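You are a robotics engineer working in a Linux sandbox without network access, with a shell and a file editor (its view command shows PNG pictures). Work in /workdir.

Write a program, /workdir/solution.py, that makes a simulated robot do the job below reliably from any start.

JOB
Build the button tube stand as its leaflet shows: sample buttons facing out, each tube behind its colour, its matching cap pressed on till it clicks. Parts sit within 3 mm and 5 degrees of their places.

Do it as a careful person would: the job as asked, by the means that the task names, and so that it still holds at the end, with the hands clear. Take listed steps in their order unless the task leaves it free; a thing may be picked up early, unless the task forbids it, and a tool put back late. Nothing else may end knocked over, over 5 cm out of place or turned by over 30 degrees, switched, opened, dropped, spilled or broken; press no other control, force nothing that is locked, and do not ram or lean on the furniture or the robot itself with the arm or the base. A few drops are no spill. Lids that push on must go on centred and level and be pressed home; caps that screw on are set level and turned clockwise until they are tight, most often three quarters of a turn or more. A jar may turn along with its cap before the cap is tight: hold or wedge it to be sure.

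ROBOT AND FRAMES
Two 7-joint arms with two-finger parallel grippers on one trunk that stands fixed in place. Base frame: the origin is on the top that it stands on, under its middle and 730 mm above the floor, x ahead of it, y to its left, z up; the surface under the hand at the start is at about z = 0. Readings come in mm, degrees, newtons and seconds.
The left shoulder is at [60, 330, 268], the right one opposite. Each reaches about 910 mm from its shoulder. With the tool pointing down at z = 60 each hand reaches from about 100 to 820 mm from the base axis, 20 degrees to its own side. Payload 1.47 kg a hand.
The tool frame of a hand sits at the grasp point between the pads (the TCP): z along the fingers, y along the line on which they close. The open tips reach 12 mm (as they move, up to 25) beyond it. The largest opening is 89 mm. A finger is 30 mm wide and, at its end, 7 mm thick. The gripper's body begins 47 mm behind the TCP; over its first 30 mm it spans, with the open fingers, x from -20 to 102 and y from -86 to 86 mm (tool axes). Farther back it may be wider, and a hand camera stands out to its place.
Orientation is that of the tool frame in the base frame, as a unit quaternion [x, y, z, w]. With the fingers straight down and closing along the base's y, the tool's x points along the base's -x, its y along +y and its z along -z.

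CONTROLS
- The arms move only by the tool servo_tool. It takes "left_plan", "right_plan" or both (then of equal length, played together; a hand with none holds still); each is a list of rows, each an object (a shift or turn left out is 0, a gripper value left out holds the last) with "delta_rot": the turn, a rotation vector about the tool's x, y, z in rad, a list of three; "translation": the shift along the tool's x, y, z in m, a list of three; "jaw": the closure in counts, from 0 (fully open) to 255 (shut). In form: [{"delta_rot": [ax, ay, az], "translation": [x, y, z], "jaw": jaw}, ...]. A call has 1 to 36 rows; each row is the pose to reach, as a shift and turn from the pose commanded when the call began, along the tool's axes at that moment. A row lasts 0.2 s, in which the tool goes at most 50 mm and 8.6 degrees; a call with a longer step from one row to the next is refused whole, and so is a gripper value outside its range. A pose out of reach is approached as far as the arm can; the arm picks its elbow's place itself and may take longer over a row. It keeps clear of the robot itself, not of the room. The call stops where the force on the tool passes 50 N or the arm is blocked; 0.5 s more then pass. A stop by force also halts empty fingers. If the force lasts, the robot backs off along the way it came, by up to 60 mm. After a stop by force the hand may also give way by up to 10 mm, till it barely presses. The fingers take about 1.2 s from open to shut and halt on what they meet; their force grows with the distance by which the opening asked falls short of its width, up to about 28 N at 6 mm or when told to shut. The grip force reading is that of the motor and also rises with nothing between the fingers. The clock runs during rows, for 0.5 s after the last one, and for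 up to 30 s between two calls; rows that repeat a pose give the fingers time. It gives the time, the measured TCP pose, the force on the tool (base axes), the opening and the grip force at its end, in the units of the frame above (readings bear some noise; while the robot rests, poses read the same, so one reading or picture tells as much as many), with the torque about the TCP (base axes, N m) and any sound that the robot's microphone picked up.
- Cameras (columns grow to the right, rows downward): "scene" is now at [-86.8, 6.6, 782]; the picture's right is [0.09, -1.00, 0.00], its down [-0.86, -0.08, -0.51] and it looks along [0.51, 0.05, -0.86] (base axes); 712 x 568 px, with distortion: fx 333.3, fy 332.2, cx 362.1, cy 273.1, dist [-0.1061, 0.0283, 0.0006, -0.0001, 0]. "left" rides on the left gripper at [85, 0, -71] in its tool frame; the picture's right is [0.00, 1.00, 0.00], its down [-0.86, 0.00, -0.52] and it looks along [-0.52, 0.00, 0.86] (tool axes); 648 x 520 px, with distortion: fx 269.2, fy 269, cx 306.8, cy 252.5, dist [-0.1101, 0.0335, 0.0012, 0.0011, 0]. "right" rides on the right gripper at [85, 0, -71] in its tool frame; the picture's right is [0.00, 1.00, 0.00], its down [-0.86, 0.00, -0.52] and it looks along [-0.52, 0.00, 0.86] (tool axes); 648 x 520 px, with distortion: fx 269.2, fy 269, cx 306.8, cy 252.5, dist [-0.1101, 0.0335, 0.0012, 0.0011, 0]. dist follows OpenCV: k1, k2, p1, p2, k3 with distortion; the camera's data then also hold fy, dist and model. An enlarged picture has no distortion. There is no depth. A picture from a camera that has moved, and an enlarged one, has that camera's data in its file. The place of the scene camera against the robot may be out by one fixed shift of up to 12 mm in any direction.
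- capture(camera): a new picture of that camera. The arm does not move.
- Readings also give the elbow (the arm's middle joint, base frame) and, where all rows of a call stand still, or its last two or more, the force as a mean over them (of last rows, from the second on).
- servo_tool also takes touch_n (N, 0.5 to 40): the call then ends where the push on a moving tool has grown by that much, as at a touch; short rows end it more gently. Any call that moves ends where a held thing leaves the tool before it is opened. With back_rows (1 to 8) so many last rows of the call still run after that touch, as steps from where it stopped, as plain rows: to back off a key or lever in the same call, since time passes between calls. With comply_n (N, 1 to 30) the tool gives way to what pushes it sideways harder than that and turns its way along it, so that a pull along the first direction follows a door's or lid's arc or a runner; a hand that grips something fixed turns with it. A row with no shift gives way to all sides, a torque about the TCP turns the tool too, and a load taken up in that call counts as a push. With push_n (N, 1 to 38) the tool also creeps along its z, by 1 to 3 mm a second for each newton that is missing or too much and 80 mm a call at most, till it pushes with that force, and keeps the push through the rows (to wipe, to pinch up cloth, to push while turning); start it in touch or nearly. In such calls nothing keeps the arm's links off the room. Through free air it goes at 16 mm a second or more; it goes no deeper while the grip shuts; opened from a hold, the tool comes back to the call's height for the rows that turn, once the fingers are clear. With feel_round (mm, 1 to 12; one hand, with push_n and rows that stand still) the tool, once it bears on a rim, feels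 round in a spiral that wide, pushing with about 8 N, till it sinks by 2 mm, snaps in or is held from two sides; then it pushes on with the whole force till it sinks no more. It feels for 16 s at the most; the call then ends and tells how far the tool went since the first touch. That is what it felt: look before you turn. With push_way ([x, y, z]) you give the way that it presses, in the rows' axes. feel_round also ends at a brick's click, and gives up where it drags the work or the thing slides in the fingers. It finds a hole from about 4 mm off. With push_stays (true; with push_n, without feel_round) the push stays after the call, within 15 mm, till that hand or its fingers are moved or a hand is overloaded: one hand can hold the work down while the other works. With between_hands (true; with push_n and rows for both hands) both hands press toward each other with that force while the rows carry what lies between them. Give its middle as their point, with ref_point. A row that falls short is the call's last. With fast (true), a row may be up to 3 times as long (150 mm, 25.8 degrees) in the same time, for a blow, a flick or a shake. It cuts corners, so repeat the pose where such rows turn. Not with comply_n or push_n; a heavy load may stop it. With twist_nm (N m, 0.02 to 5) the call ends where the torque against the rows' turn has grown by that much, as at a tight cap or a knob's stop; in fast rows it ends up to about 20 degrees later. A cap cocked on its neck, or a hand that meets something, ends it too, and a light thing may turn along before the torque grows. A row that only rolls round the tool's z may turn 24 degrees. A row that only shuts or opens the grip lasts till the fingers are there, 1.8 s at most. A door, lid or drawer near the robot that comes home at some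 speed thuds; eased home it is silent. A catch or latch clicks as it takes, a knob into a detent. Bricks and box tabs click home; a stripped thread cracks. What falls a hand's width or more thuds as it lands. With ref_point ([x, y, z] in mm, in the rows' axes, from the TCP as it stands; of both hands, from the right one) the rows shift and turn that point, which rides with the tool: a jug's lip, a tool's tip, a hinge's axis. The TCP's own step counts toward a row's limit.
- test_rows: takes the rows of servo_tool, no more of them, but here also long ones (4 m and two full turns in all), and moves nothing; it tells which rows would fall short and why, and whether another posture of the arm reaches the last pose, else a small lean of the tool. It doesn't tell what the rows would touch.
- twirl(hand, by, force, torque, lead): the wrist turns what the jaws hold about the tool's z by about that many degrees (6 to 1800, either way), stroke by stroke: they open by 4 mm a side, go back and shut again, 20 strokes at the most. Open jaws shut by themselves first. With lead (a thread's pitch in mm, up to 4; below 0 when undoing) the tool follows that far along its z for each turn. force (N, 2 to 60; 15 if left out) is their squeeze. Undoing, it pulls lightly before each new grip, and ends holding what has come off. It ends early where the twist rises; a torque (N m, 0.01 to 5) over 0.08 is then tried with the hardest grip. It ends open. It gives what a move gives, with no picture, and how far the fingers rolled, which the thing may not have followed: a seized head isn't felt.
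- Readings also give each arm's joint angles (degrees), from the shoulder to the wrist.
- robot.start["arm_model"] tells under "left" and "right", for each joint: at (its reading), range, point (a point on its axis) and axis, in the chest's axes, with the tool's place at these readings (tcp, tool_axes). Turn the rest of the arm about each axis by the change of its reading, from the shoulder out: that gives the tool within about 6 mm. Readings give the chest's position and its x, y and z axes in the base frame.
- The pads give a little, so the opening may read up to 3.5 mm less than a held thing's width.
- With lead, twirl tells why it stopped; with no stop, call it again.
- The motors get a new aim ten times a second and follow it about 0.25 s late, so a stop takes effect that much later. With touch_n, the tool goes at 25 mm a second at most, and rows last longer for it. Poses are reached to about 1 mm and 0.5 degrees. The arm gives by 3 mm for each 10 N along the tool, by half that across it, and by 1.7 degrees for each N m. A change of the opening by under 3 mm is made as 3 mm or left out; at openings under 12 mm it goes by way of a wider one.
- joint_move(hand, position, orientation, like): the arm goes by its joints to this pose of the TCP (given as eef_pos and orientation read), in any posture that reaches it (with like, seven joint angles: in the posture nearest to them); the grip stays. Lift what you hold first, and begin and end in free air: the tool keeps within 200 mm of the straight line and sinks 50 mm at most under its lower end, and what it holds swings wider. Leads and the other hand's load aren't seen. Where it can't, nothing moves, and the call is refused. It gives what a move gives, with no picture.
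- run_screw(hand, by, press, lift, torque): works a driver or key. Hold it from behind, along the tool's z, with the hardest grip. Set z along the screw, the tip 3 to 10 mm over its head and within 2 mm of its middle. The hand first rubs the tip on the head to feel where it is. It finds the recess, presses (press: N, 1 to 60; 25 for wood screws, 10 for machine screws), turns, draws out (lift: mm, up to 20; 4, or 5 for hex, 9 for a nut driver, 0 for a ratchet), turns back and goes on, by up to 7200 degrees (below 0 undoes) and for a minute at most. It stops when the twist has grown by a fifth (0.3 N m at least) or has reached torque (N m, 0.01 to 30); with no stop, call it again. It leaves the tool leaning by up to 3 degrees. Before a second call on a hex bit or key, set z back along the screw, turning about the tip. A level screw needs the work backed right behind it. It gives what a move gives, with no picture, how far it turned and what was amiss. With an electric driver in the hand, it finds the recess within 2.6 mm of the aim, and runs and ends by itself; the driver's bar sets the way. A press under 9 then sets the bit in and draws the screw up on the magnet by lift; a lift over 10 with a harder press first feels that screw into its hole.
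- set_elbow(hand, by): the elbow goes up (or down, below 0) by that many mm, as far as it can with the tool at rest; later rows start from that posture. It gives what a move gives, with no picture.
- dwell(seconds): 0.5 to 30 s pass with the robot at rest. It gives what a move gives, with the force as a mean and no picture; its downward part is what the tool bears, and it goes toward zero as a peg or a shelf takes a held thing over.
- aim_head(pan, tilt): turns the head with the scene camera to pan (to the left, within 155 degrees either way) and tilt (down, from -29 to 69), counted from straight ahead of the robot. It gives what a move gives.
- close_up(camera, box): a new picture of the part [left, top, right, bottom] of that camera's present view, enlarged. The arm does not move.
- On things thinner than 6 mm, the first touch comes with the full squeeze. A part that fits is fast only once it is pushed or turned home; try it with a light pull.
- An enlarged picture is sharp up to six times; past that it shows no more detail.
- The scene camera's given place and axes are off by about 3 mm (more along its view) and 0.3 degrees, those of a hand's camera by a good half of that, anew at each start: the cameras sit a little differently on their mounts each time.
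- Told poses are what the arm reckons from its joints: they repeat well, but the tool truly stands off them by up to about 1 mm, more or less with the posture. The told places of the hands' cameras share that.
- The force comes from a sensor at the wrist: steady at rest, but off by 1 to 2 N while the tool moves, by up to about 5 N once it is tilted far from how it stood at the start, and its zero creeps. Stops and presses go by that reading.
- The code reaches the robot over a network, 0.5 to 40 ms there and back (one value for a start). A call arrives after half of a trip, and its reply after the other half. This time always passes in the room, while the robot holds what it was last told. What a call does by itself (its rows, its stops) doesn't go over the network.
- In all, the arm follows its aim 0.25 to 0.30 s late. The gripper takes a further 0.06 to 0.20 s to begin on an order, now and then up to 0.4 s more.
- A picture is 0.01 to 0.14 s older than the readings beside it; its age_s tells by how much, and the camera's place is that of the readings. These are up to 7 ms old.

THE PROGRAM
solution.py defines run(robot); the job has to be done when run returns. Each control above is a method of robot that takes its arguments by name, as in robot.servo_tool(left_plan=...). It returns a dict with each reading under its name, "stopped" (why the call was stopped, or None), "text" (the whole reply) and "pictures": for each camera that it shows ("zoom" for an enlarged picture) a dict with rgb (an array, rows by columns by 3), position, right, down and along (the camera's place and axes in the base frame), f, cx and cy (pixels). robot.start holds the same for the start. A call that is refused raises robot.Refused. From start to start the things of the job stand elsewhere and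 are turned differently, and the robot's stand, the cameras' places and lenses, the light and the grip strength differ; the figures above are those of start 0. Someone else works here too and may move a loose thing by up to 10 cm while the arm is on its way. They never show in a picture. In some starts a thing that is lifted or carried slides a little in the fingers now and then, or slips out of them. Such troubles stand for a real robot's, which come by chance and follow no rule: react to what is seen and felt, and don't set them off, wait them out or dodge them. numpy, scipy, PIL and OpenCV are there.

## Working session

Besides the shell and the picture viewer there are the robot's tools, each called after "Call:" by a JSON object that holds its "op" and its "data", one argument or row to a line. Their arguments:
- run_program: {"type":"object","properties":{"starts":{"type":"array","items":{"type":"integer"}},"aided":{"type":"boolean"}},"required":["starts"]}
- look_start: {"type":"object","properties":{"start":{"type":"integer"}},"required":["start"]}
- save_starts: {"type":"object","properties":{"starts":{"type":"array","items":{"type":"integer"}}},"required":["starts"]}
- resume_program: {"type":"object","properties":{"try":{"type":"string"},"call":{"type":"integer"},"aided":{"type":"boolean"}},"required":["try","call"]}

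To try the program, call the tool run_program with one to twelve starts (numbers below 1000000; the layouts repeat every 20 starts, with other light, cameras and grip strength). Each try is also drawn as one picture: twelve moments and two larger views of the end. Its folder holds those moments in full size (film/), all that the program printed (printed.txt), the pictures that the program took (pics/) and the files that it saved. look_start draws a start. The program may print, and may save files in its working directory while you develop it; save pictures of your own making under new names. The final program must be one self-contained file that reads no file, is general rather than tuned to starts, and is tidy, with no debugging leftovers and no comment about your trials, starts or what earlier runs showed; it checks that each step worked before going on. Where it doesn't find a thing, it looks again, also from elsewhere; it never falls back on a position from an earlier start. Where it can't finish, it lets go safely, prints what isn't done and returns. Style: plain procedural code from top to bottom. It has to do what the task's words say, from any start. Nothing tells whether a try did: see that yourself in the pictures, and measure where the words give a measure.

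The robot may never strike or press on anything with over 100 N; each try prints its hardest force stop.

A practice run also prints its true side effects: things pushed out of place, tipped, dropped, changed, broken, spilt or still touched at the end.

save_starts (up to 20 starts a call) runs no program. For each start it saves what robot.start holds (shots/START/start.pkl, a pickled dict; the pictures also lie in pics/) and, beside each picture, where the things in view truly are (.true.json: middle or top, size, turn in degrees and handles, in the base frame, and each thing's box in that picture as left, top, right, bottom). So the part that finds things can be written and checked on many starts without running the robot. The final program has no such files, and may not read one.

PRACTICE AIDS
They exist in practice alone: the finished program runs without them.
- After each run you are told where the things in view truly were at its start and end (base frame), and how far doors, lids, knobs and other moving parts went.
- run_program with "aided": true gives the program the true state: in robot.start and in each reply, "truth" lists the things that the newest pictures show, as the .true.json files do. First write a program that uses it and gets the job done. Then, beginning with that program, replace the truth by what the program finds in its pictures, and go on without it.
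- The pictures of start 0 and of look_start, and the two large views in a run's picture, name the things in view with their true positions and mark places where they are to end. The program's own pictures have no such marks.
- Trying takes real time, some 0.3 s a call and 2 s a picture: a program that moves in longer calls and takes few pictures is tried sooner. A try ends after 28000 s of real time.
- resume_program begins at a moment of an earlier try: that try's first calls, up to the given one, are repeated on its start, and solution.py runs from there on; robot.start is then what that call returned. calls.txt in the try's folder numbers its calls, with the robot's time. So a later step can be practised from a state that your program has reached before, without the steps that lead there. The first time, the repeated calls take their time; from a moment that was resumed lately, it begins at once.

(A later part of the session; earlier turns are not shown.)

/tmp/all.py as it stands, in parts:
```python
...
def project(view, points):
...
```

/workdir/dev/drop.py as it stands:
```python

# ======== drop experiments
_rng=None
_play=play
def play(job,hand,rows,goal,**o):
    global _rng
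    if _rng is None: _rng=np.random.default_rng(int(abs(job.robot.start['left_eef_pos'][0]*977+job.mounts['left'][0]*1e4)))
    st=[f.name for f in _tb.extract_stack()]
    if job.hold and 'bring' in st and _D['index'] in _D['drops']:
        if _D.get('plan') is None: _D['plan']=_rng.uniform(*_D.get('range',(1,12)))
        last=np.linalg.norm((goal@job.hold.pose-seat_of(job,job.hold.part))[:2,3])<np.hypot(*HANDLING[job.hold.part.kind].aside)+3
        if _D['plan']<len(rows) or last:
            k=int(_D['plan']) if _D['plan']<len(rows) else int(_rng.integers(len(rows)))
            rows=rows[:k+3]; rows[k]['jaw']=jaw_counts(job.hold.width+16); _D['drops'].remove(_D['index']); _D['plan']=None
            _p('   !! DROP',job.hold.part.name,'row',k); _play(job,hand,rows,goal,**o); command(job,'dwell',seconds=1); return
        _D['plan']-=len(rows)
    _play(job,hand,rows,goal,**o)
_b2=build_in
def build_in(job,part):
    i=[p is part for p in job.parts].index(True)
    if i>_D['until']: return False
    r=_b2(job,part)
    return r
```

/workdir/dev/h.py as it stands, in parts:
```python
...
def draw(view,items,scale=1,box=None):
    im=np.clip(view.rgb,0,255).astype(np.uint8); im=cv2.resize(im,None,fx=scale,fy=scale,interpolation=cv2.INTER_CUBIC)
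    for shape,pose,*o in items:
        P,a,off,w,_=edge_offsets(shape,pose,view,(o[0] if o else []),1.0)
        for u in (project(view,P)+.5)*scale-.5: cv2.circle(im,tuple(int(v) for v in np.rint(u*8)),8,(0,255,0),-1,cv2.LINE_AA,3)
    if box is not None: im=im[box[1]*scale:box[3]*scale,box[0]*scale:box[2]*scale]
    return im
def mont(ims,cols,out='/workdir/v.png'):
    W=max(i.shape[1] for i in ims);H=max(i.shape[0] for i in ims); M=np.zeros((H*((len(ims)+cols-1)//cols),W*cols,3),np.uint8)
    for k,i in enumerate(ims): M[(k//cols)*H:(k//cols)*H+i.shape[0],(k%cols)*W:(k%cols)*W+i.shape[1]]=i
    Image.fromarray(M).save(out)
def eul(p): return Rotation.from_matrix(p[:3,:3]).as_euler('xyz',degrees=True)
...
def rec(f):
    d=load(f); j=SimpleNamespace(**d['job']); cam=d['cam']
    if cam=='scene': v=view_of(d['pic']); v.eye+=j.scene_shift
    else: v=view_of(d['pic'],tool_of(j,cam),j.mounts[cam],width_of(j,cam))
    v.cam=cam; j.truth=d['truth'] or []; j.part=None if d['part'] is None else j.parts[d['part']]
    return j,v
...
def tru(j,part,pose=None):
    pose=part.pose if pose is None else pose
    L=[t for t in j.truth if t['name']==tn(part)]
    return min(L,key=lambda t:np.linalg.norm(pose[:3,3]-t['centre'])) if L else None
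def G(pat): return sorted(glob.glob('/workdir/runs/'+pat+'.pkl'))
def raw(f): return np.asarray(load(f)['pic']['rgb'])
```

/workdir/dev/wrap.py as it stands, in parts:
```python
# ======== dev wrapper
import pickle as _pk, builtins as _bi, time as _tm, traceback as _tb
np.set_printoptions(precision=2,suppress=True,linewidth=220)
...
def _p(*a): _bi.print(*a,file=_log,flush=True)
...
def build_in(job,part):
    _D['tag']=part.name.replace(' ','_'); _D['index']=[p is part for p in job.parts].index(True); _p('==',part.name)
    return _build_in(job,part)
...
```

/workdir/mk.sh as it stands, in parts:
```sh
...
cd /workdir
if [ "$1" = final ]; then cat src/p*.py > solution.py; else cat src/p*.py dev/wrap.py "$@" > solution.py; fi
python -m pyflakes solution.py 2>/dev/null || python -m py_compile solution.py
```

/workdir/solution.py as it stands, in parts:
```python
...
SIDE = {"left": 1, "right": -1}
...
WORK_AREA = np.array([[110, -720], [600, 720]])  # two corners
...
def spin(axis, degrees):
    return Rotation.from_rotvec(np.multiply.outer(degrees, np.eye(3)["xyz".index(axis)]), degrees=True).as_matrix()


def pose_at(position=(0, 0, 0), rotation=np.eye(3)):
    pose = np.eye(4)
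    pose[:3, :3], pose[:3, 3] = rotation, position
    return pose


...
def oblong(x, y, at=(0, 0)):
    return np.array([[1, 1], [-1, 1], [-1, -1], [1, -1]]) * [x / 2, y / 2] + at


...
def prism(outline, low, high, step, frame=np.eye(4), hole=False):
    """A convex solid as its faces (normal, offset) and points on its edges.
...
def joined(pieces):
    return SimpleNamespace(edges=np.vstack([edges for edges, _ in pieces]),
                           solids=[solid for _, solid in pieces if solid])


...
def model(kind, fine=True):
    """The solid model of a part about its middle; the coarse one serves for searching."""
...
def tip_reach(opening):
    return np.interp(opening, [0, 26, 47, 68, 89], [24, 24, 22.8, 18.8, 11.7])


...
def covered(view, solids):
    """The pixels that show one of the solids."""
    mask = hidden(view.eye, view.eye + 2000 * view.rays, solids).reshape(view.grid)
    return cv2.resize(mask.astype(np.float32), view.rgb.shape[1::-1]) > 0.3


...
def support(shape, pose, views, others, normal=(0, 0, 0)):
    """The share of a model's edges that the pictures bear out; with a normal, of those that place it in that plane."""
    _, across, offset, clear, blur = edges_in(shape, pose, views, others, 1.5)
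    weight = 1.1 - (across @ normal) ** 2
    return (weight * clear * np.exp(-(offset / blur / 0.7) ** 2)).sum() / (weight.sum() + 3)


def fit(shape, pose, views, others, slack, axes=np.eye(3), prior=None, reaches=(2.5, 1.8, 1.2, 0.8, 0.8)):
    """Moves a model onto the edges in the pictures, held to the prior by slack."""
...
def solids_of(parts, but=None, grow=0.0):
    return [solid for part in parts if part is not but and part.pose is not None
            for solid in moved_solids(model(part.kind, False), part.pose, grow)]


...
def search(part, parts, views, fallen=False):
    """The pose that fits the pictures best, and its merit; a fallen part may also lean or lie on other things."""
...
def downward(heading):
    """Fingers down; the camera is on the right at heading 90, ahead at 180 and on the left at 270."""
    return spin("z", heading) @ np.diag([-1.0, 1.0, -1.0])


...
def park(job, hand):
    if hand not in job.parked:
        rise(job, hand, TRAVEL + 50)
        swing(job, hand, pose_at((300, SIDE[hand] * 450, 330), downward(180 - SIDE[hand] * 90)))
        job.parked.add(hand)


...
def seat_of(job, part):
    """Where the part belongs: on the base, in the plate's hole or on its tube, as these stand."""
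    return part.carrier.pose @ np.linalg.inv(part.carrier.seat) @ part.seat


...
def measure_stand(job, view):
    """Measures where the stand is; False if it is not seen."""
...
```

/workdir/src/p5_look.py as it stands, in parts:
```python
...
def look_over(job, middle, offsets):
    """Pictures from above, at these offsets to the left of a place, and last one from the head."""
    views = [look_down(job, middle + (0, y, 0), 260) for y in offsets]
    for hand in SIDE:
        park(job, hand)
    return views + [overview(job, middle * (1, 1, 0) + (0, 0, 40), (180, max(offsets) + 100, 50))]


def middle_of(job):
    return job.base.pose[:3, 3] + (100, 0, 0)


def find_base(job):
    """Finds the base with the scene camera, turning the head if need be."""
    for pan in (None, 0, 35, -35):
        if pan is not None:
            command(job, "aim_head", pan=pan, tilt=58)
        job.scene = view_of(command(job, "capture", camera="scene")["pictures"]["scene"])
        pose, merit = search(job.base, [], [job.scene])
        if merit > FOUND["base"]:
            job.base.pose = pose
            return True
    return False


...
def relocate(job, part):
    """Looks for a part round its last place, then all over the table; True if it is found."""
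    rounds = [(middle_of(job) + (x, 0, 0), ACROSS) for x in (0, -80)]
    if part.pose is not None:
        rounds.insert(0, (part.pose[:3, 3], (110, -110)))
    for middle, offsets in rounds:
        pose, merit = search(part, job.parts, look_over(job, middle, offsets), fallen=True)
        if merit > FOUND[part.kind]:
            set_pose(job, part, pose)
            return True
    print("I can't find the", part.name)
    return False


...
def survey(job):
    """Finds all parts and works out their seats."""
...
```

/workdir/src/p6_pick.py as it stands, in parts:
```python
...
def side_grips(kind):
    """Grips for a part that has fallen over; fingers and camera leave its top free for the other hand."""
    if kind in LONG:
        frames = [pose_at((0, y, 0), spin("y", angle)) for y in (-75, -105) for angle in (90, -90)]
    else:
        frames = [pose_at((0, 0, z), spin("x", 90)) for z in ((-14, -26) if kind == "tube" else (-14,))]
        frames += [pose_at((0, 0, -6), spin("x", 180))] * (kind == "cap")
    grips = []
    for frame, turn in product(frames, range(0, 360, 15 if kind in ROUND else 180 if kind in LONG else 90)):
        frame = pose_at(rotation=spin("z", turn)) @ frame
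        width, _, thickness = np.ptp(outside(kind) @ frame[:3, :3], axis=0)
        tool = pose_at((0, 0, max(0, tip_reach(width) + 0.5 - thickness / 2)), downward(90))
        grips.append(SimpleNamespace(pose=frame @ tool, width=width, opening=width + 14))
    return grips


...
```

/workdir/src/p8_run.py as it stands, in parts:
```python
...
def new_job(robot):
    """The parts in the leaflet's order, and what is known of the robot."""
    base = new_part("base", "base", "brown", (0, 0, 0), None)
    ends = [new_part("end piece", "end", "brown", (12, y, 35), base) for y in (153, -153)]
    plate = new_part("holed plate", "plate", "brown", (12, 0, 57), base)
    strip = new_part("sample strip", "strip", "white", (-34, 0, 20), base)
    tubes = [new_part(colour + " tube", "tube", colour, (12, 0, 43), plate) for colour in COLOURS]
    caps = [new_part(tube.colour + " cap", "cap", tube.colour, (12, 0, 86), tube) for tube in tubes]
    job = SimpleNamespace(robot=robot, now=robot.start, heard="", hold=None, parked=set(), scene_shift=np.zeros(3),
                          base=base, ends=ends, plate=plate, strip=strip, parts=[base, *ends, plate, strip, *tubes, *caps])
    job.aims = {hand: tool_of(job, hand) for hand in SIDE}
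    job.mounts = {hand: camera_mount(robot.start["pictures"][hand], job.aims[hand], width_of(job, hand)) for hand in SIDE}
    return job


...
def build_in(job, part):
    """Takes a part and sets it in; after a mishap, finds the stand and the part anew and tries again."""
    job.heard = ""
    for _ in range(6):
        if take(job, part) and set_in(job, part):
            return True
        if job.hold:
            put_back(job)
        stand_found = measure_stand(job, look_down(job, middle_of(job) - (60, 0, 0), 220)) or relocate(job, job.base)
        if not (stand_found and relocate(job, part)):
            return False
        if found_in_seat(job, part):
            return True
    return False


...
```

View /workdir/v.png

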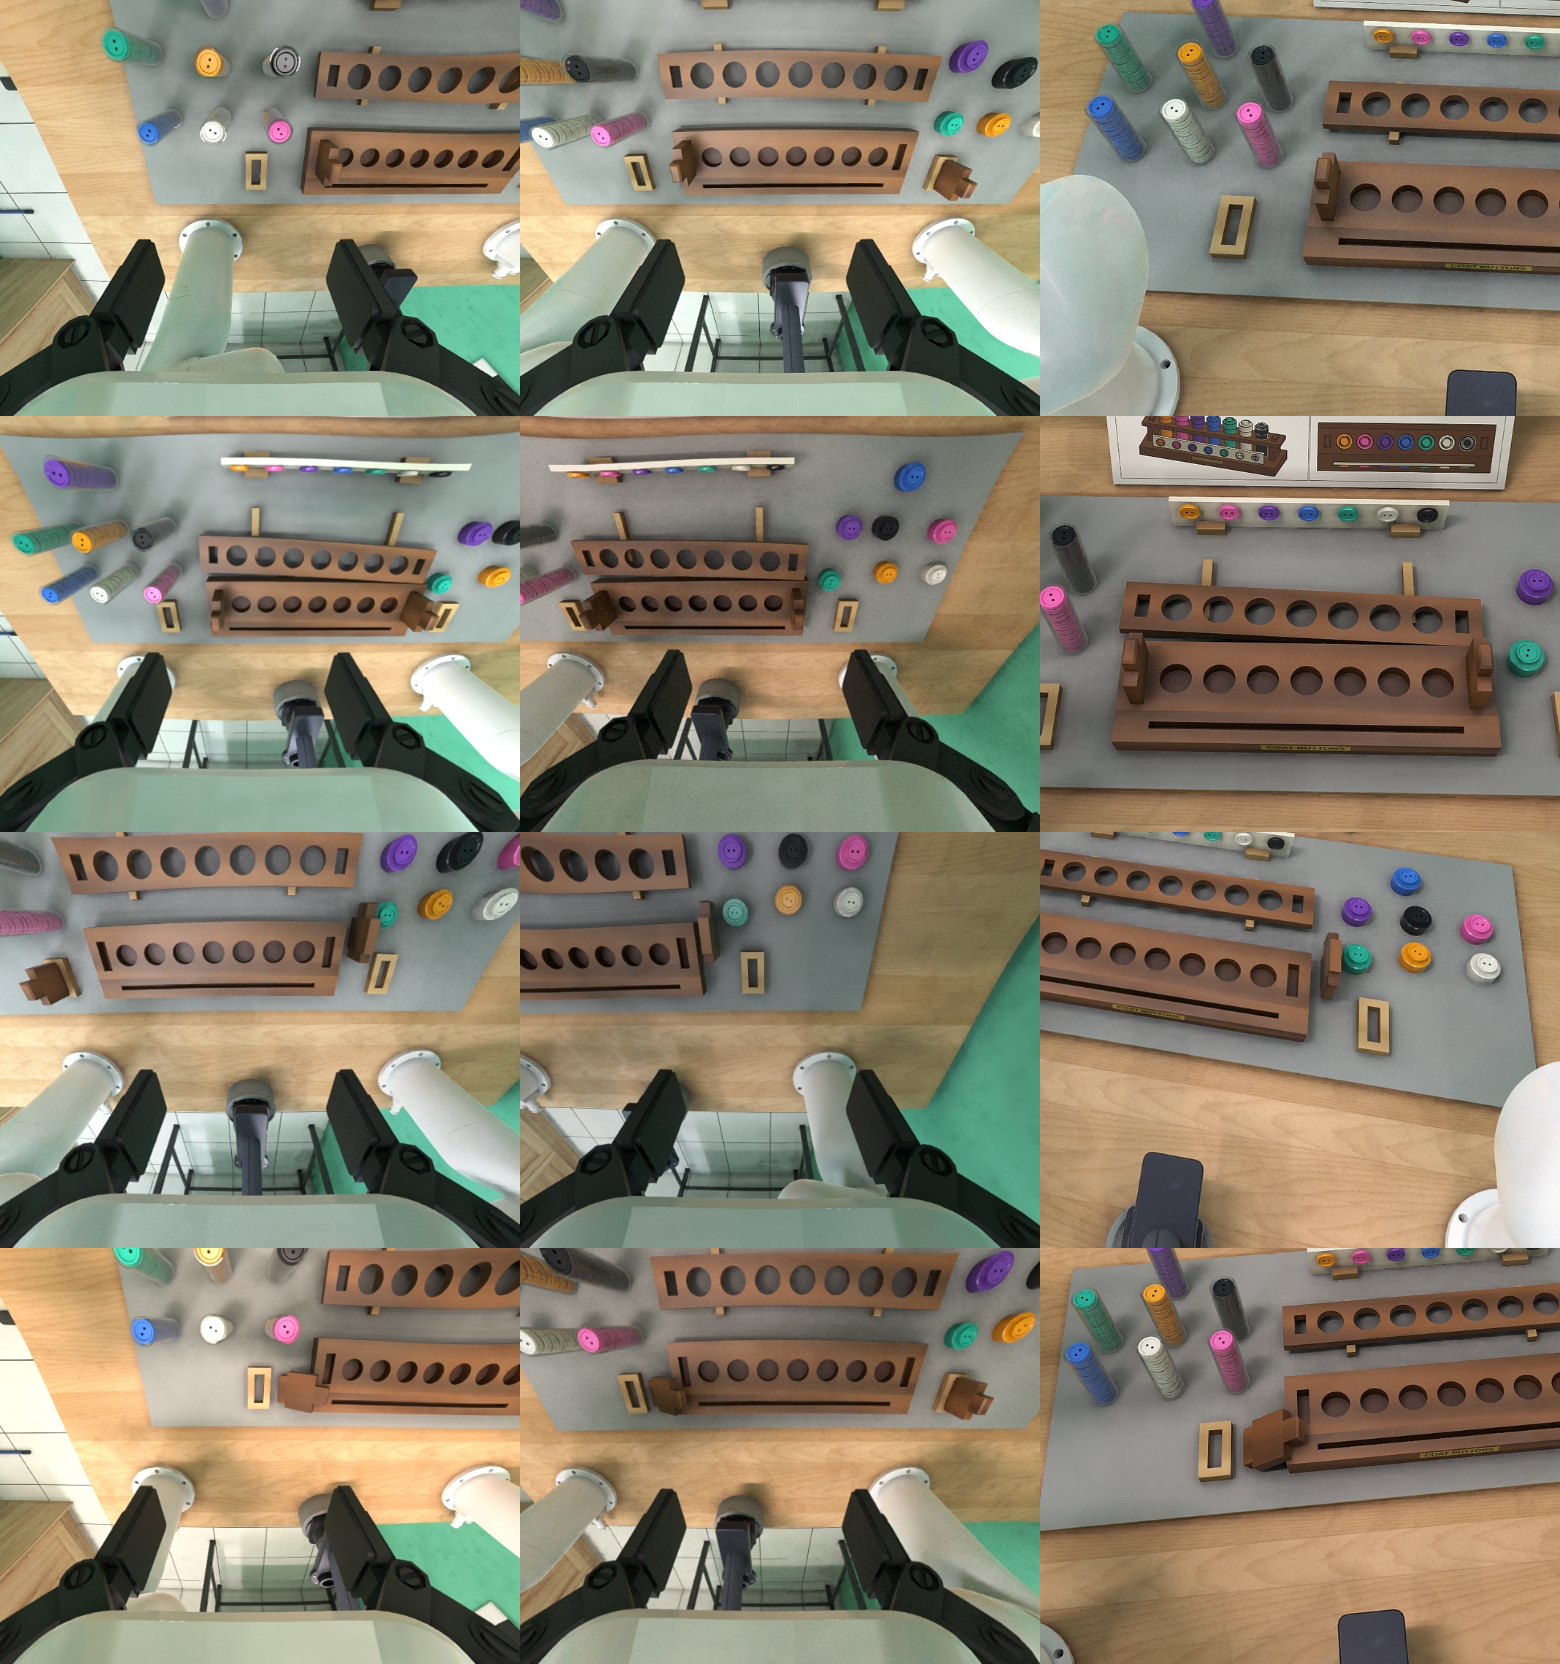

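```bash
cd /workdir && python - <<'EOF'
def sub(f,a,b):
    s=open(f).read(); assert s.count(a)==1,(f,a,s.count(a)); open(f,'w').write(s.replace(a,b))
sub('src/p5_look.py','''        pose, merit = search(part, job.parts, look_over(job, middle, offsets), fallen=True)
''','''        views = look_over(job, middle, offsets)
        for view in views:
            view.open &= ~covered(view, leaflet(job).solids)
        pose, merit = search(part, job.parts, views, fallen=True)
''')
sub('src/p5_look.py','''def find_base(job):''','''def leaflet(job):
    """The room that the leaflet may take up, leaning back behind the kit."""
    foot = pose_at((job.back, middle_of(job)[1], 0), spin("y", 30))
    return joined([prism(oblong(10, 460, (5, 0)), 0, 310, 12, foot)])


def find_base(job):''')
sub('src/p8_run.py','scene_shift=np.zeros(3),','scene_shift=np.zeros(3), back=WORK_AREA[1, 0],')
sub('src/p6_pick.py','''        tool = pose_at((0, 0, max(0, tip_reach(width) + 0.5 - thickness / 2)), downward(90))
        grips.append(SimpleNamespace(pose=frame @ tool, width=width, opening=width + 14))''','''        depth = tip_reach(width) + (0.5 - thickness / 2 if thickness < 40 else 8)
        grips.append(SimpleNamespace(pose=frame @ pose_at((0, 0, depth), downward(90)), width=width, opening=width + 14))''')
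sub('dev/wrap.py',"import pickle as _pk,","import warnings as _w; _w.simplefilter('ignore')\nimport pickle as _pk,")
sub('dev/drop.py','''    r=_b2(job,part)
    return r''','''    if i in _D.get('skip',()): part.pose0=part.pose; return True
    return _b2(job,part)
def run(robot):
    try:
        job=new_job(robot); survey(job)
        for i,part in enumerate(job.parts):
            if i==0 or i in _D.get('skip',()) or i>_D['until'] or not part.carrier.seated: continue
            if build_in(job,part): part.pose,part.seated=seat_of(job,part),True
            else: _bi.print('FAILED',part.name)
        for hand in SIDE: park(job,hand)
    except Exception: _p('CRASH',_tb.format_exc()); _bi.print('CRASH',_tb.format_exc()[-200:])
def print(*a): _p('   PRINT',*a)''')
EOF
cat > dev/xB.py <<'EOF'
_D.update(drops=[4,5,6,7,8,9,10,11],until=11,cap=1500,range=(1,18))
EOF
./mk.sh dev/drop.py dev/xB.py; sed -i 's/for _ in range(6):/for _ in range(3):/' solution.py
cd dev; cat > t22.py <<'EOF'
from h import *
f=G('017_start19/015*')[0]; j,v=rec(f); p=j.part
measure_stand(j,v); s=seat_of(j,p); o=solids_of(j.parts,p); print(s[:3,3],p.pose[:3,3],support(model('end'),s,[v],o),tru(j,p))
q=fit(model('end'),s,[v],o,[1,1,.01,1,1,1]); print(q[:3,3],eul(q),support(model('end'),q,[v],o))
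mont([draw(v,[(model('end'),s,o),(model('base'),j.base.pose)],2,(150,150,500,450))],1)
EOF
python t22.py
```

```text
[249.75 152.58  56.  ] [248.39 152.28  53.8 ] 0.5277992760503789 {'name': 'end piece', 'centre': [249.0, 152.0, 56.0], 'size': [12.0, 52.0, 71.0], 'yaw': -90.0, 'tilt': 0, 'foot_top_z': [20.0, 91.0]}
[249.89 152.13  56.  ] [0.16 0.09 0.37] 0.9531146034954283
```

View /workdir/v.png

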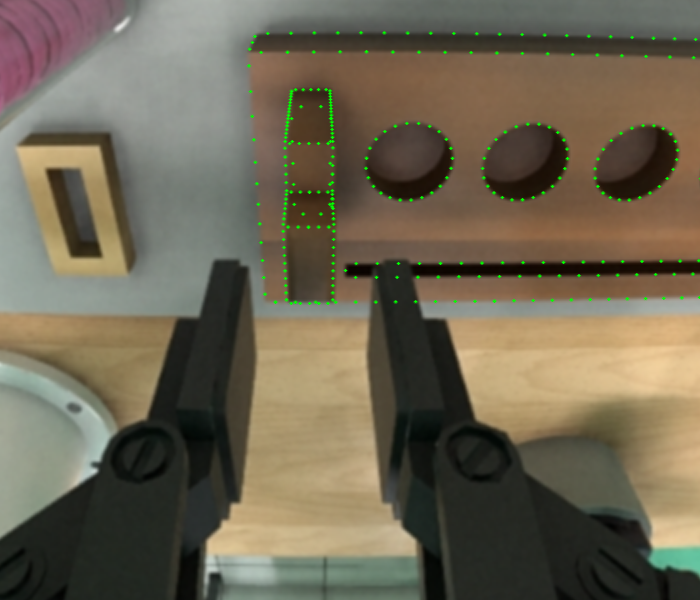

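Call:
{"op": "run_program", "data": {
  "starts": [20,26,27,28],
  "aided": true
}}

```text
start 20: the program ran to its end; ended at 1209 s after 637 calls; force stops 0; side effects: none; picture: runs/018_start20/film.png
truly, at the start (base frame, mm): holed plate middle [355.0, 0.0, 26.0], turned -90.0 degrees; sample strip middle [438.0, 0.0, 31.0], turned -90.0 degrees; end piece middle [220.0, 245.0, 45.0], turned -90.0 degrees; end piece middle [220.0, -245.0, 45.0], turned -90.0 degrees; orange button tube middle [365.0, 295.0, 54.0], turned -90.0 degrees; pink button tube middle [300.0, 225.0, 54.0], turned -90.0 degrees; purple button tube middle [430.0, 295.0, 54.0], turned -90.0 degrees; blue button tube middle [300.0, 365.0, 54.0], turned -90.0 degrees; teal button tube middle [365.0, 365.0, 54.0], turned -90.0 degrees; white button tube middle [300.0, 295.0, 54.0], turned -90.0 degrees; black button tube middle [365.0, 225.0, 54.0], turned -90.0 degrees; orange tube cap middle [300.0, -295.0, 19.0], turned -90.0 degrees; pink tube cap middle [384.0, -365.0, 19.0], turned 150.0 degrees; purple tube cap middle [365.0, -225.0, 19.0], turned -90.0 degrees; blue tube cap middle [433.0, -277.0, 19.0], turned 91.0 degrees; teal tube cap middle [300.0, -225.0, 19.0], turned -90.0 degrees
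truly, at the end (base frame, mm): holed plate middle [254.0, 1.0, 78.0], turned -90.0 degrees; sample strip middle [302.0, 2.0, 33.0], turned -90.0 degrees; end piece middle [254.0, 153.0, 56.0], turned -90.0 degrees; end piece middle [254.0, -153.0, 56.0], turned -90.0 degrees; orange button tube middle [254.0, 121.0, 64.0], turned -105.0 degrees; pink button tube middle [255.0, 81.0, 64.0], turned 166.0 degrees; purple button tube middle [253.0, 41.0, 64.0], turned -97.0 degrees; blue button tube middle [295.0, 224.0, 23.0], turned -27.0 degrees; teal button tube middle [254.0, -39.0, 64.0], turned -101.0 degrees; white button tube middle [240.0, 286.0, 23.0], turned -82.0 degrees; black button tube middle [254.0, -119.0, 64.0], turned -34.0 degrees; orange tube cap middle [300.0, -295.0, 19.0], turned -90.0 degrees; pink tube cap middle [384.0, -365.0, 19.0], turned 150.0 degrees; purple tube cap middle [365.0, -225.0, 19.0], turned -90.0 degrees; blue tube cap middle [433.0, -277.0, 19.0], turned 91.0 degrees; teal tube cap middle [300.0, -225.0, 19.0], turned -90.0 degrees
FAILED end piece
FAILED sample strip
FAILED blue tube
FAILED white tube

start 26: the program ran to its end; ended at 1095 s after 568 calls; force stops 0; side effects: none; picture: runs/018_start26/film.png
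truly, at the start (base frame, mm): holed plate middle [405.0, -200.0, 26.0], turned -90.0 degrees; sample strip middle [488.0, -200.0, 31.0], turned -90.0 degrees; end piece middle [270.0, 45.0, 45.0], turned -90.0 degrees; end piece middle [270.0, -445.0, 45.0], turned -90.0 degrees; orange button tube middle [415.0, 95.0, 54.0], turned -90.0 degrees; pink button tube middle [350.0, 25.0, 54.0], turned -90.0 degrees; purple button tube middle [480.0, 95.0, 54.0], turned -90.0 degrees; blue button tube middle [350.0, 165.0, 54.0], turned -90.0 degrees; teal button tube middle [415.0, 165.0, 54.0], turned -90.0 degrees; white button tube middle [350.0, 95.0, 54.0], turned -90.0 degrees; black button tube middle [415.0, 25.0, 54.0], turned -90.0 degrees; orange tube cap middle [350.0, -495.0, 19.0], turned -90.0 degrees; pink tube cap middle [415.0, -565.0, 19.0], turned -90.0 degrees; purple tube cap middle [415.0, -425.0, 19.0], turned -90.0 degrees; blue tube cap middle [470.0, -484.0, 19.0], turned -49.0 degrees; teal tube cap middle [350.0, -425.0, 19.0], turned -90.0 degrees
truly, at the end (base frame, mm): holed plate middle [304.0, -203.0, 78.0], turned -90.0 degrees; sample strip middle [255.0, -203.0, 41.0], turned -90.0 degrees; end piece middle [303.0, -50.0, 56.0], turned -90.0 degrees; end piece middle [305.0, -356.0, 56.0], turned -90.0 degrees; orange button tube middle [303.0, -83.0, 64.0], turned -101.0 degrees; pink button tube middle [76.0, -255.0, 14.0], turned -107.0 degrees; purple button tube middle [304.0, -162.0, 64.0], turned -103.0 degrees; blue button tube middle [355.0, -102.0, 23.0], turned -180.0 degrees; teal button tube middle [305.0, -243.0, 64.0], turned -79.0 degrees; white button tube middle [303.0, -282.0, 64.0], turned -100.0 degrees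; black button tube middle [305.0, -323.0, 64.0], turned -152.0 degrees; orange tube cap middle [349.0, -495.0, 19.0], turned -90.0 degrees; pink tube cap middle [414.0, -565.0, 19.0], turned -90.0 degrees; purple tube cap middle [414.0, -425.0, 19.0], turned -90.0 degrees; blue tube cap middle [469.0, -484.0, 19.0], turned -49.0 degrees; teal tube cap middle [349.0, -425.0, 19.0], turned -90.0 degrees
FAILED end piece
FAILED sample strip
FAILED blue tube
FAILED pink tube
FAILED white tube

start 27: the program ran to its end; ended at 969 s after 496 calls; force stops 0; side effects: none; picture: runs/018_start27/film.png
truly, at the start (base frame, mm): holed plate middle [405.0, -150.0, 26.0], turned -90.0 degrees; sample strip middle [488.0, -150.0, 31.0], turned -90.0 degrees; end piece middle [270.0, 95.0, 45.0], turned -90.0 degrees; end piece middle [270.0, -395.0, 45.0], turned -90.0 degrees; orange button tube middle [415.0, 145.0, 54.0], turned -90.0 degrees; pink button tube middle [350.0, 75.0, 54.0], turned -90.0 degrees; purple button tube middle [480.0, 145.0, 54.0], turned -90.0 degrees; blue button tube middle [350.0, 215.0, 54.0], turned -90.0 degrees; teal button tube middle [402.0, 219.0, 54.0], turned 44.0 degrees; white button tube middle [350.0, 145.0, 54.0], turned -90.0 degrees; black button tube middle [415.0, 75.0, 54.0], turned -90.0 degrees; orange tube cap middle [350.0, -445.0, 19.0], turned -90.0 degrees; pink tube cap middle [415.0, -515.0, 19.0], turned -90.0 degrees; purple tube cap middle [415.0, -375.0, 19.0], turned -90.0 degrees; blue tube cap middle [480.0, -445.0, 19.0], turned -90.0 degrees; teal tube cap middle [350.0, -375.0, 19.0], turned -90.0 degrees
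truly, at the end (base frame, mm): holed plate middle [302.0, -150.0, 78.0], turned -90.0 degrees; sample strip middle [197.0, -152.0, 9.0], turned -89.0 degrees; end piece middle [302.0, 3.0, 56.0], turned -90.0 degrees; end piece middle [302.0, -303.0, 56.0], turned -90.0 degrees; orange button tube middle [360.0, 99.0, 23.0], turned -127.0 degrees; pink button tube middle [261.0, 51.0, 23.0], turned 90.0 degrees; purple button tube middle [407.0, 126.0, 23.0], turned -127.0 degrees; blue button tube middle [430.0, -113.0, 23.0], turned 10.0 degrees; teal button tube middle [302.0, -189.0, 64.0], turned 124.0 degrees; white button tube middle [354.0, -240.0, 23.0], turned 180.0 degrees; black button tube middle [302.0, -271.0, 64.0], turned -102.0 degrees; orange tube cap middle [350.0, -445.0, 19.0], turned -90.0 degrees; pink tube cap middle [415.0, -515.0, 19.0], turned -90.0 degrees; purple tube cap middle [415.0, -375.0, 19.0], turned -90.0 degrees; blue tube cap middle [480.0, -445.0, 19.0], turned -90.0 degrees; teal tube cap middle [350.0, -375.0, 19.0], turned -90.0 degrees
FAILED sample strip
FAILED blue tube
FAILED purple tube
FAILED pink tube
FAILED orange tube
FAILED white tube

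start 28: the program ran to its end; ended at 1034 s after 560 calls; force stops 0; side effects: none; picture: runs/018_start28/film.png
truly, at the start (base frame, mm): holed plate middle [355.0, 0.0, 26.0], turned -90.0 degrees; sample strip middle [438.0, 0.0, 31.0], turned -90.0 degrees; end piece middle [220.0, 245.0, 45.0], turned -90.0 degrees; end piece middle [220.0, -245.0, 45.0], turned -90.0 degrees; orange button tube middle [365.0, 295.0, 54.0], turned -90.0 degrees; pink button tube middle [300.0, 225.0, 54.0], turned -90.0 degrees; purple button tube middle [430.0, 295.0, 54.0], turned -90.0 degrees; blue button tube middle [309.0, 371.0, 54.0], turned -36.0 degrees; teal button tube middle [365.0, 365.0, 54.0], turned -90.0 degrees; white button tube middle [300.0, 295.0, 54.0], turned -90.0 degrees; black button tube middle [365.0, 225.0, 54.0], turned -90.0 degrees; orange tube cap middle [300.0, -295.0, 19.0], turned -90.0 degrees; pink tube cap middle [382.0, -350.0, 19.0], turned 99.0 degrees; purple tube cap middle [365.0, -225.0, 19.0], turned -90.0 degrees; blue tube cap middle [448.0, -278.0, 19.0], turned 62.0 degrees; teal tube cap middle [300.0, -225.0, 19.0], turned -90.0 degrees
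truly, at the end (base frame, mm): holed plate middle [250.0, -1.0, 78.0], turned -89.0 degrees; sample strip middle [308.0, 0.0, 22.0], turned -90.0 degrees; end piece middle [249.0, 153.0, 56.0], turned -90.0 degrees; end piece middle [251.0, -153.0, 56.0], turned -90.0 degrees; orange button tube middle [347.0, 161.0, 23.0], turned -90.0 degrees; pink button tube middle [249.0, 79.0, 64.0], turned -58.0 degrees; purple button tube middle [249.0, 39.0, 64.0], turned 167.0 degrees; blue button tube middle [250.0, 0.0, 64.0], turned 12.0 degrees; teal button tube middle [250.0, -41.0, 64.0], turned -33.0 degrees; white button tube middle [251.0, -81.0, 64.0], turned -104.0 degrees; black button tube middle [251.0, -121.0, 64.0], turned 108.0 degrees; orange tube cap middle [300.0, -295.0, 19.0], turned -90.0 degrees; pink tube cap middle [382.0, -350.0, 19.0], turned 99.0 degrees; purple tube cap middle [365.0, -225.0, 19.0], turned -90.0 degrees; blue tube cap middle [448.0, -278.0, 19.0], turned 62.0 degrees; teal tube cap middle [300.0, -225.0, 19.0], turned -90.0 degrees
FAILED sample strip
FAILED orange tube
FAILED white tube
```

```bash
cd /workdir; cat > dev/lg.py <<'EOF'
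import sys,re
for d in sys.argv[1:]:
    print('####',d); t=open(d+'/log.txt').read(); 
    for blk in t.split('\n== ')[1:]:
        L=blk.split('\n'); out=[]
        for l in L[1:]:
            l=re.sub(r'\s+',' ',l.replace('array','')).strip()
            if l.startswith('search'):
                m=re.search(r'merit (\S+) \(\(\[(.*?)\]\).*?(err \[.*?\]|no truth)(?: yaw (\S+) tilt (\S+))?',l)
                if m: out.append(f"S{m[1]}@{[round(float(v)) for v in m[2].split(',')]} e{[round(float(v)) for v in m[3][5:-1].split()] if m[3][0]=='e' else '?'} t{m[5]}".replace(', ',','))
                else: out.append('S-none')
            elif 'DROP' in l: out.append('DROP')
            elif l.startswith('track') and 'None' in l: out.append('notrack:'+l.split()[-3])
            elif l.startswith('!! pick'): out.append('PICKFAIL')
            elif l.startswith('!! hand_over'): out.append('HO:'+l[-5:].strip())
            elif l.startswith('RIM'): out.append('RIM')
            elif l.startswith('!! lower'): out.append('LOWERFAIL')
            elif l.startswith('!! found_in_seat') and 'True' in l: out.append('INSEAT')
            elif l.startswith('check'): out.append('OK' if ' True ' in l else 'x')
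            elif 'left the tool' in l: out.append('SLIP')
            elif 'passed its limit' in l or 'blocked' in l or 'REFUSED' in l or 'CRASH' in l: out.append('<<'+l[:5]+l[l.find('stopped'):][:60]+'>>')
        if out!=['OK']: print(L[0]+':',' '.join(out))
EOF
python dev/lg.py runs/018_start*
```

```text
#### runs/018_start20
end piece: x S0.41@[376,-408,42] e[123,-255,-14] t28.6/0 notrack:piece PICKFAIL S0.38@[479,-255,34] e[226,-102,-22] t2.2/0 S0.46@[476,108,38] e[224,-45,-18] t8.7/0 notrack:piece PICKFAIL S0.45@[506,-46,101] e[253,107,45] t18.2/0
sample strip: DROP x S0.35@[310,3,41] e[7,1,7] t29.4/57 PICKFAIL S0.43@[307,2,43] e[4,0,9] t33.8/57 PICKFAIL S0.41@[307,4,43] e[3,2,9] t34.8/57
blue tube: DROP x S0.53@[307,214,19] e[-1,-2,-4] t90.9/90 HO:False S0.55@[310,217,20] e[0,0,-3] t89.6/90 PICKFAIL S0.56@[295,225,23] e[0,1,0] t90.0/90
purple tube: DROP x S0.45@[395,118,31] e[2,0,2] t95.9/81 PICKFAIL S0.39@[393,117,33] e[0,-1,4] t106.3/81 HO:True OK
pink tube: notrack:tube PICKFAIL S0.59@[363,194,21] e[1,-1,-2] t90.6/90 HO:True DROP x S0.63@[415,33,20] e[0,0,-3] t89.2/90 HO:True OK
orange tube: DROP x S0.45@[365,296,54] e[0,1,0] t0.0/0 OK
black tube: DROP x S0.55@[375,222,17] e[5,-4,-6] t91.0/90 PICKFAIL S0.55@[372,228,23] e[2,2,0] t90.0/90 HO:True OK
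white tube: DROP x S0.46@[241,286,23] e[1,0,0] t90.0/90 PICKFAIL S0.46@[238,286,23] e[-2,0,0] t90.0/90 <<REFUSd>> PICKFAIL S0.47@[241,286,23] e[1,0,0] t90.0/90
teal tube: DROP x S0.57@[364,366,54] e[0,1,0] t0.0/0 OK
#### runs/018_start26
end piece: RIM x S0.35@[267,-447,3] e[-37,-94,-53] t136.4/0 S0.46@[525,-367,42] e[221,-14,-14] t11.8/0 notrack:piece PICKFAIL S0.49@[538,-351,48] e[234,2,-8] t26.6/0 notrack:piece PICKFAIL S0.43@[541,-328,62] e[237,25,6] t69.1/0
sample strip: DROP x S0.63@[481,-196,32] e[-7,4,2] t17.0/3 RIM x S0.40@[251,-199,42] e[-7,4,2] t19.5/0 PICKFAIL S0.42@[251,-199,42] e[-7,4,2] t20.6/0
blue tube: DROP x S0.53@[355,-99,23] e[0,3,0] t90.0/90 PICKFAIL S0.50@[355,-98,23] e[0,4,0] t90.0/90 PICKFAIL S0.53@[355,-100,23] e[0,2,0] t90.0/90
purple tube: DROP x S0.47@[398,-52,54] e[0,2,0] t0.0/0 OK
pink tube: DROP x S0.26@[89,-253,23] e[13,1,9] t90.0/90 S0.22@[87,-256,23] e[11,-2,9] t90.0/90 S0.19@[101,-260,28] e[25,-6,14] t109.4/90
orange tube: DROP x S0.46@[414,96,54] e[0,2,0] t0.0/0 OK
black tube: DROP x S0.59@[400,-89,36] e[0,2,0] t72.8/72 HO:True OK
white tube: DROP x S0.45@[352,98,56] e[2,3,2] t2.9/0 x S0.32@[317,-289,69] e[14,-7,5] t25.9/0 PICKFAIL S0.30@[321,-292,74] e[18,-10,10] t35.2/0 S0.36@[474,455,30] e[171,737,-34] t138.5/0
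teal tube: DROP x S0.54@[483,196,23] e[4,3,0] t90.0/90 HO:True OK
#### runs/018_start27
sample strip: DROP x S0.35@[197,-151,13] e[0,1,2] t107.7/99 S0.29@[218,-151,35] e[18,1,26] t12.0/99 S0.31@[216,-169,41] e[16,-17,32] t4.3/99
blue tube: DROP x S0.63@[366,-124,23] e[2,0,0] t90.0/90 PICKFAIL S0.61@[367,-126,23] e[2,-2,0] t90.0/90 PICKFAIL S0.62@[366,-124,23] e[1,0,0] t90.0/90
purple tube: DROP x S0.37@[401,120,23] e[0,2,0] t90.0/90 PICKFAIL S0.36@[399,120,27] e[-2,2,4] t82.8/90 PICKFAIL S0.36@[401,120,23] e[0,2,0] t90.0/90
pink tube: DROP x S0.59@[268,48,23] e[-2,0,0] t90.0/90 PICKFAIL S0.60@[269,48,23] e[-1,0,0] t90.0/90 PICKFAIL S0.59@[272,48,23] e[2,0,0] t90.0/90
orange tube: DROP x S0.50@[362,102,23] e[0,1,0] t90.0/90 PICKFAIL S0.49@[360,100,24] e[0,1,1] t89.7/90 PICKFAIL S0.50@[361,99,24] e[1,0,1] t90.1/90
black tube: DROP x S0.66@[406,27,54] e[0,0,0] t0.0/0 OK
white tube: DROP x S0.46@[354,-241,23] e[0,-1,0] t90.0/90 PICKFAIL S0.48@[354,-241,23] e[0,-1,0] t90.0/90 PICKFAIL S0.47@[354,-241,23] e[0,-1,0] t90.0/90
teal tube: DROP x S0.64@[464,218,24] e[3,0,1] t89.6/90 HO:True OK
#### runs/018_start28
sample strip: DROP x S0.45@[311,1,26] e[1,0,6] t97.6/66 PICKFAIL S0.48@[320,0,44] e[12,-1,23] t28.0/66 PICKFAIL S0.45@[320,0,44] e[12,-1,23] t28.4/66
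blue tube: DROP x S0.65@[375,197,23] e[1,-1,0] t90.0/90 HO:True OK
purple tube: DROP x S0.46@[299,80,74] e[2,2,2] t27.4/23 RIM OK
pink tube: DROP x S0.52@[299,127,76] e[-1,0,2] t143.1/37 HO:True OK
orange tube: DROP x S0.54@[347,161,23] e[0,0,0] t90.0/90 PICKFAIL S0.53@[346,161,23] e[-1,0,0] t90.0/90 PICKFAIL S0.52@[348,160,23] e[1,-1,0] t90.0/90
black tube: DROP x S0.61@[409,22,23] e[-1,1,0] t90.0/90 HO:True OK
white tube: DROP x S0.49@[303,227,54] e[0,0,0] t0.0/0 x S0.32@[123,-314,30] e[-128,-233,-34] t39.8/0 <<REFUSd>> PICKFAIL <<450 lstopped (left hand): the arm was blocked; the commanded pose>> S0.25@[160,-329,86] e[-91,-248,22] t139.9/0 <<456 lstopped (left hand): the arm was blocked; the commanded pose>> S0.26@[111,-299,21] e[-140,-218,-43] t45.2/0 S0.24@[113,-309,23] e[-138,-228,-41] t46.5/0
teal tube: DROP x S0.64@[411,78,23] e[1,-5,0] t90.0/90 PICKFAIL S0.64@[410,81,23] e[0,-2,0] t90.0/90 HO:True OK
```

```bash
cd /workdir/dev && cat > t23.py <<'EOF'
from h import *
def crop(f,half=110,size=390):
    j,v=rec(f); t=tru(j,j.part); c=np.array(t['centre'] if t else j.part.pose[:3,3],float)
    u=project(v,c); r=int(half*v.focal[0]/np.linalg.norm(c-v.eye)); im=raw(f)
    M=np.array([[size/2/r,0,size/2-u[0]*size/2/r],[0,size/2/r,size/2-u[1]*size/2/r]])
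    return cv2.warpAffine(im,M,(size,size),flags=cv2.INTER_CUBIC)
if __name__=='__main__':
    ims=[]
    for s in (20,26,27,28):
        F=G(f'018_start{s}/*strip_relocate*')[:3]+G(f'018_start{s}/*strip_build_in*')[:1]
        ims+=[crop(f,170) for f in F]
    mont(ims,4)
EOF
python t23.py
```

```text
(no output)
```

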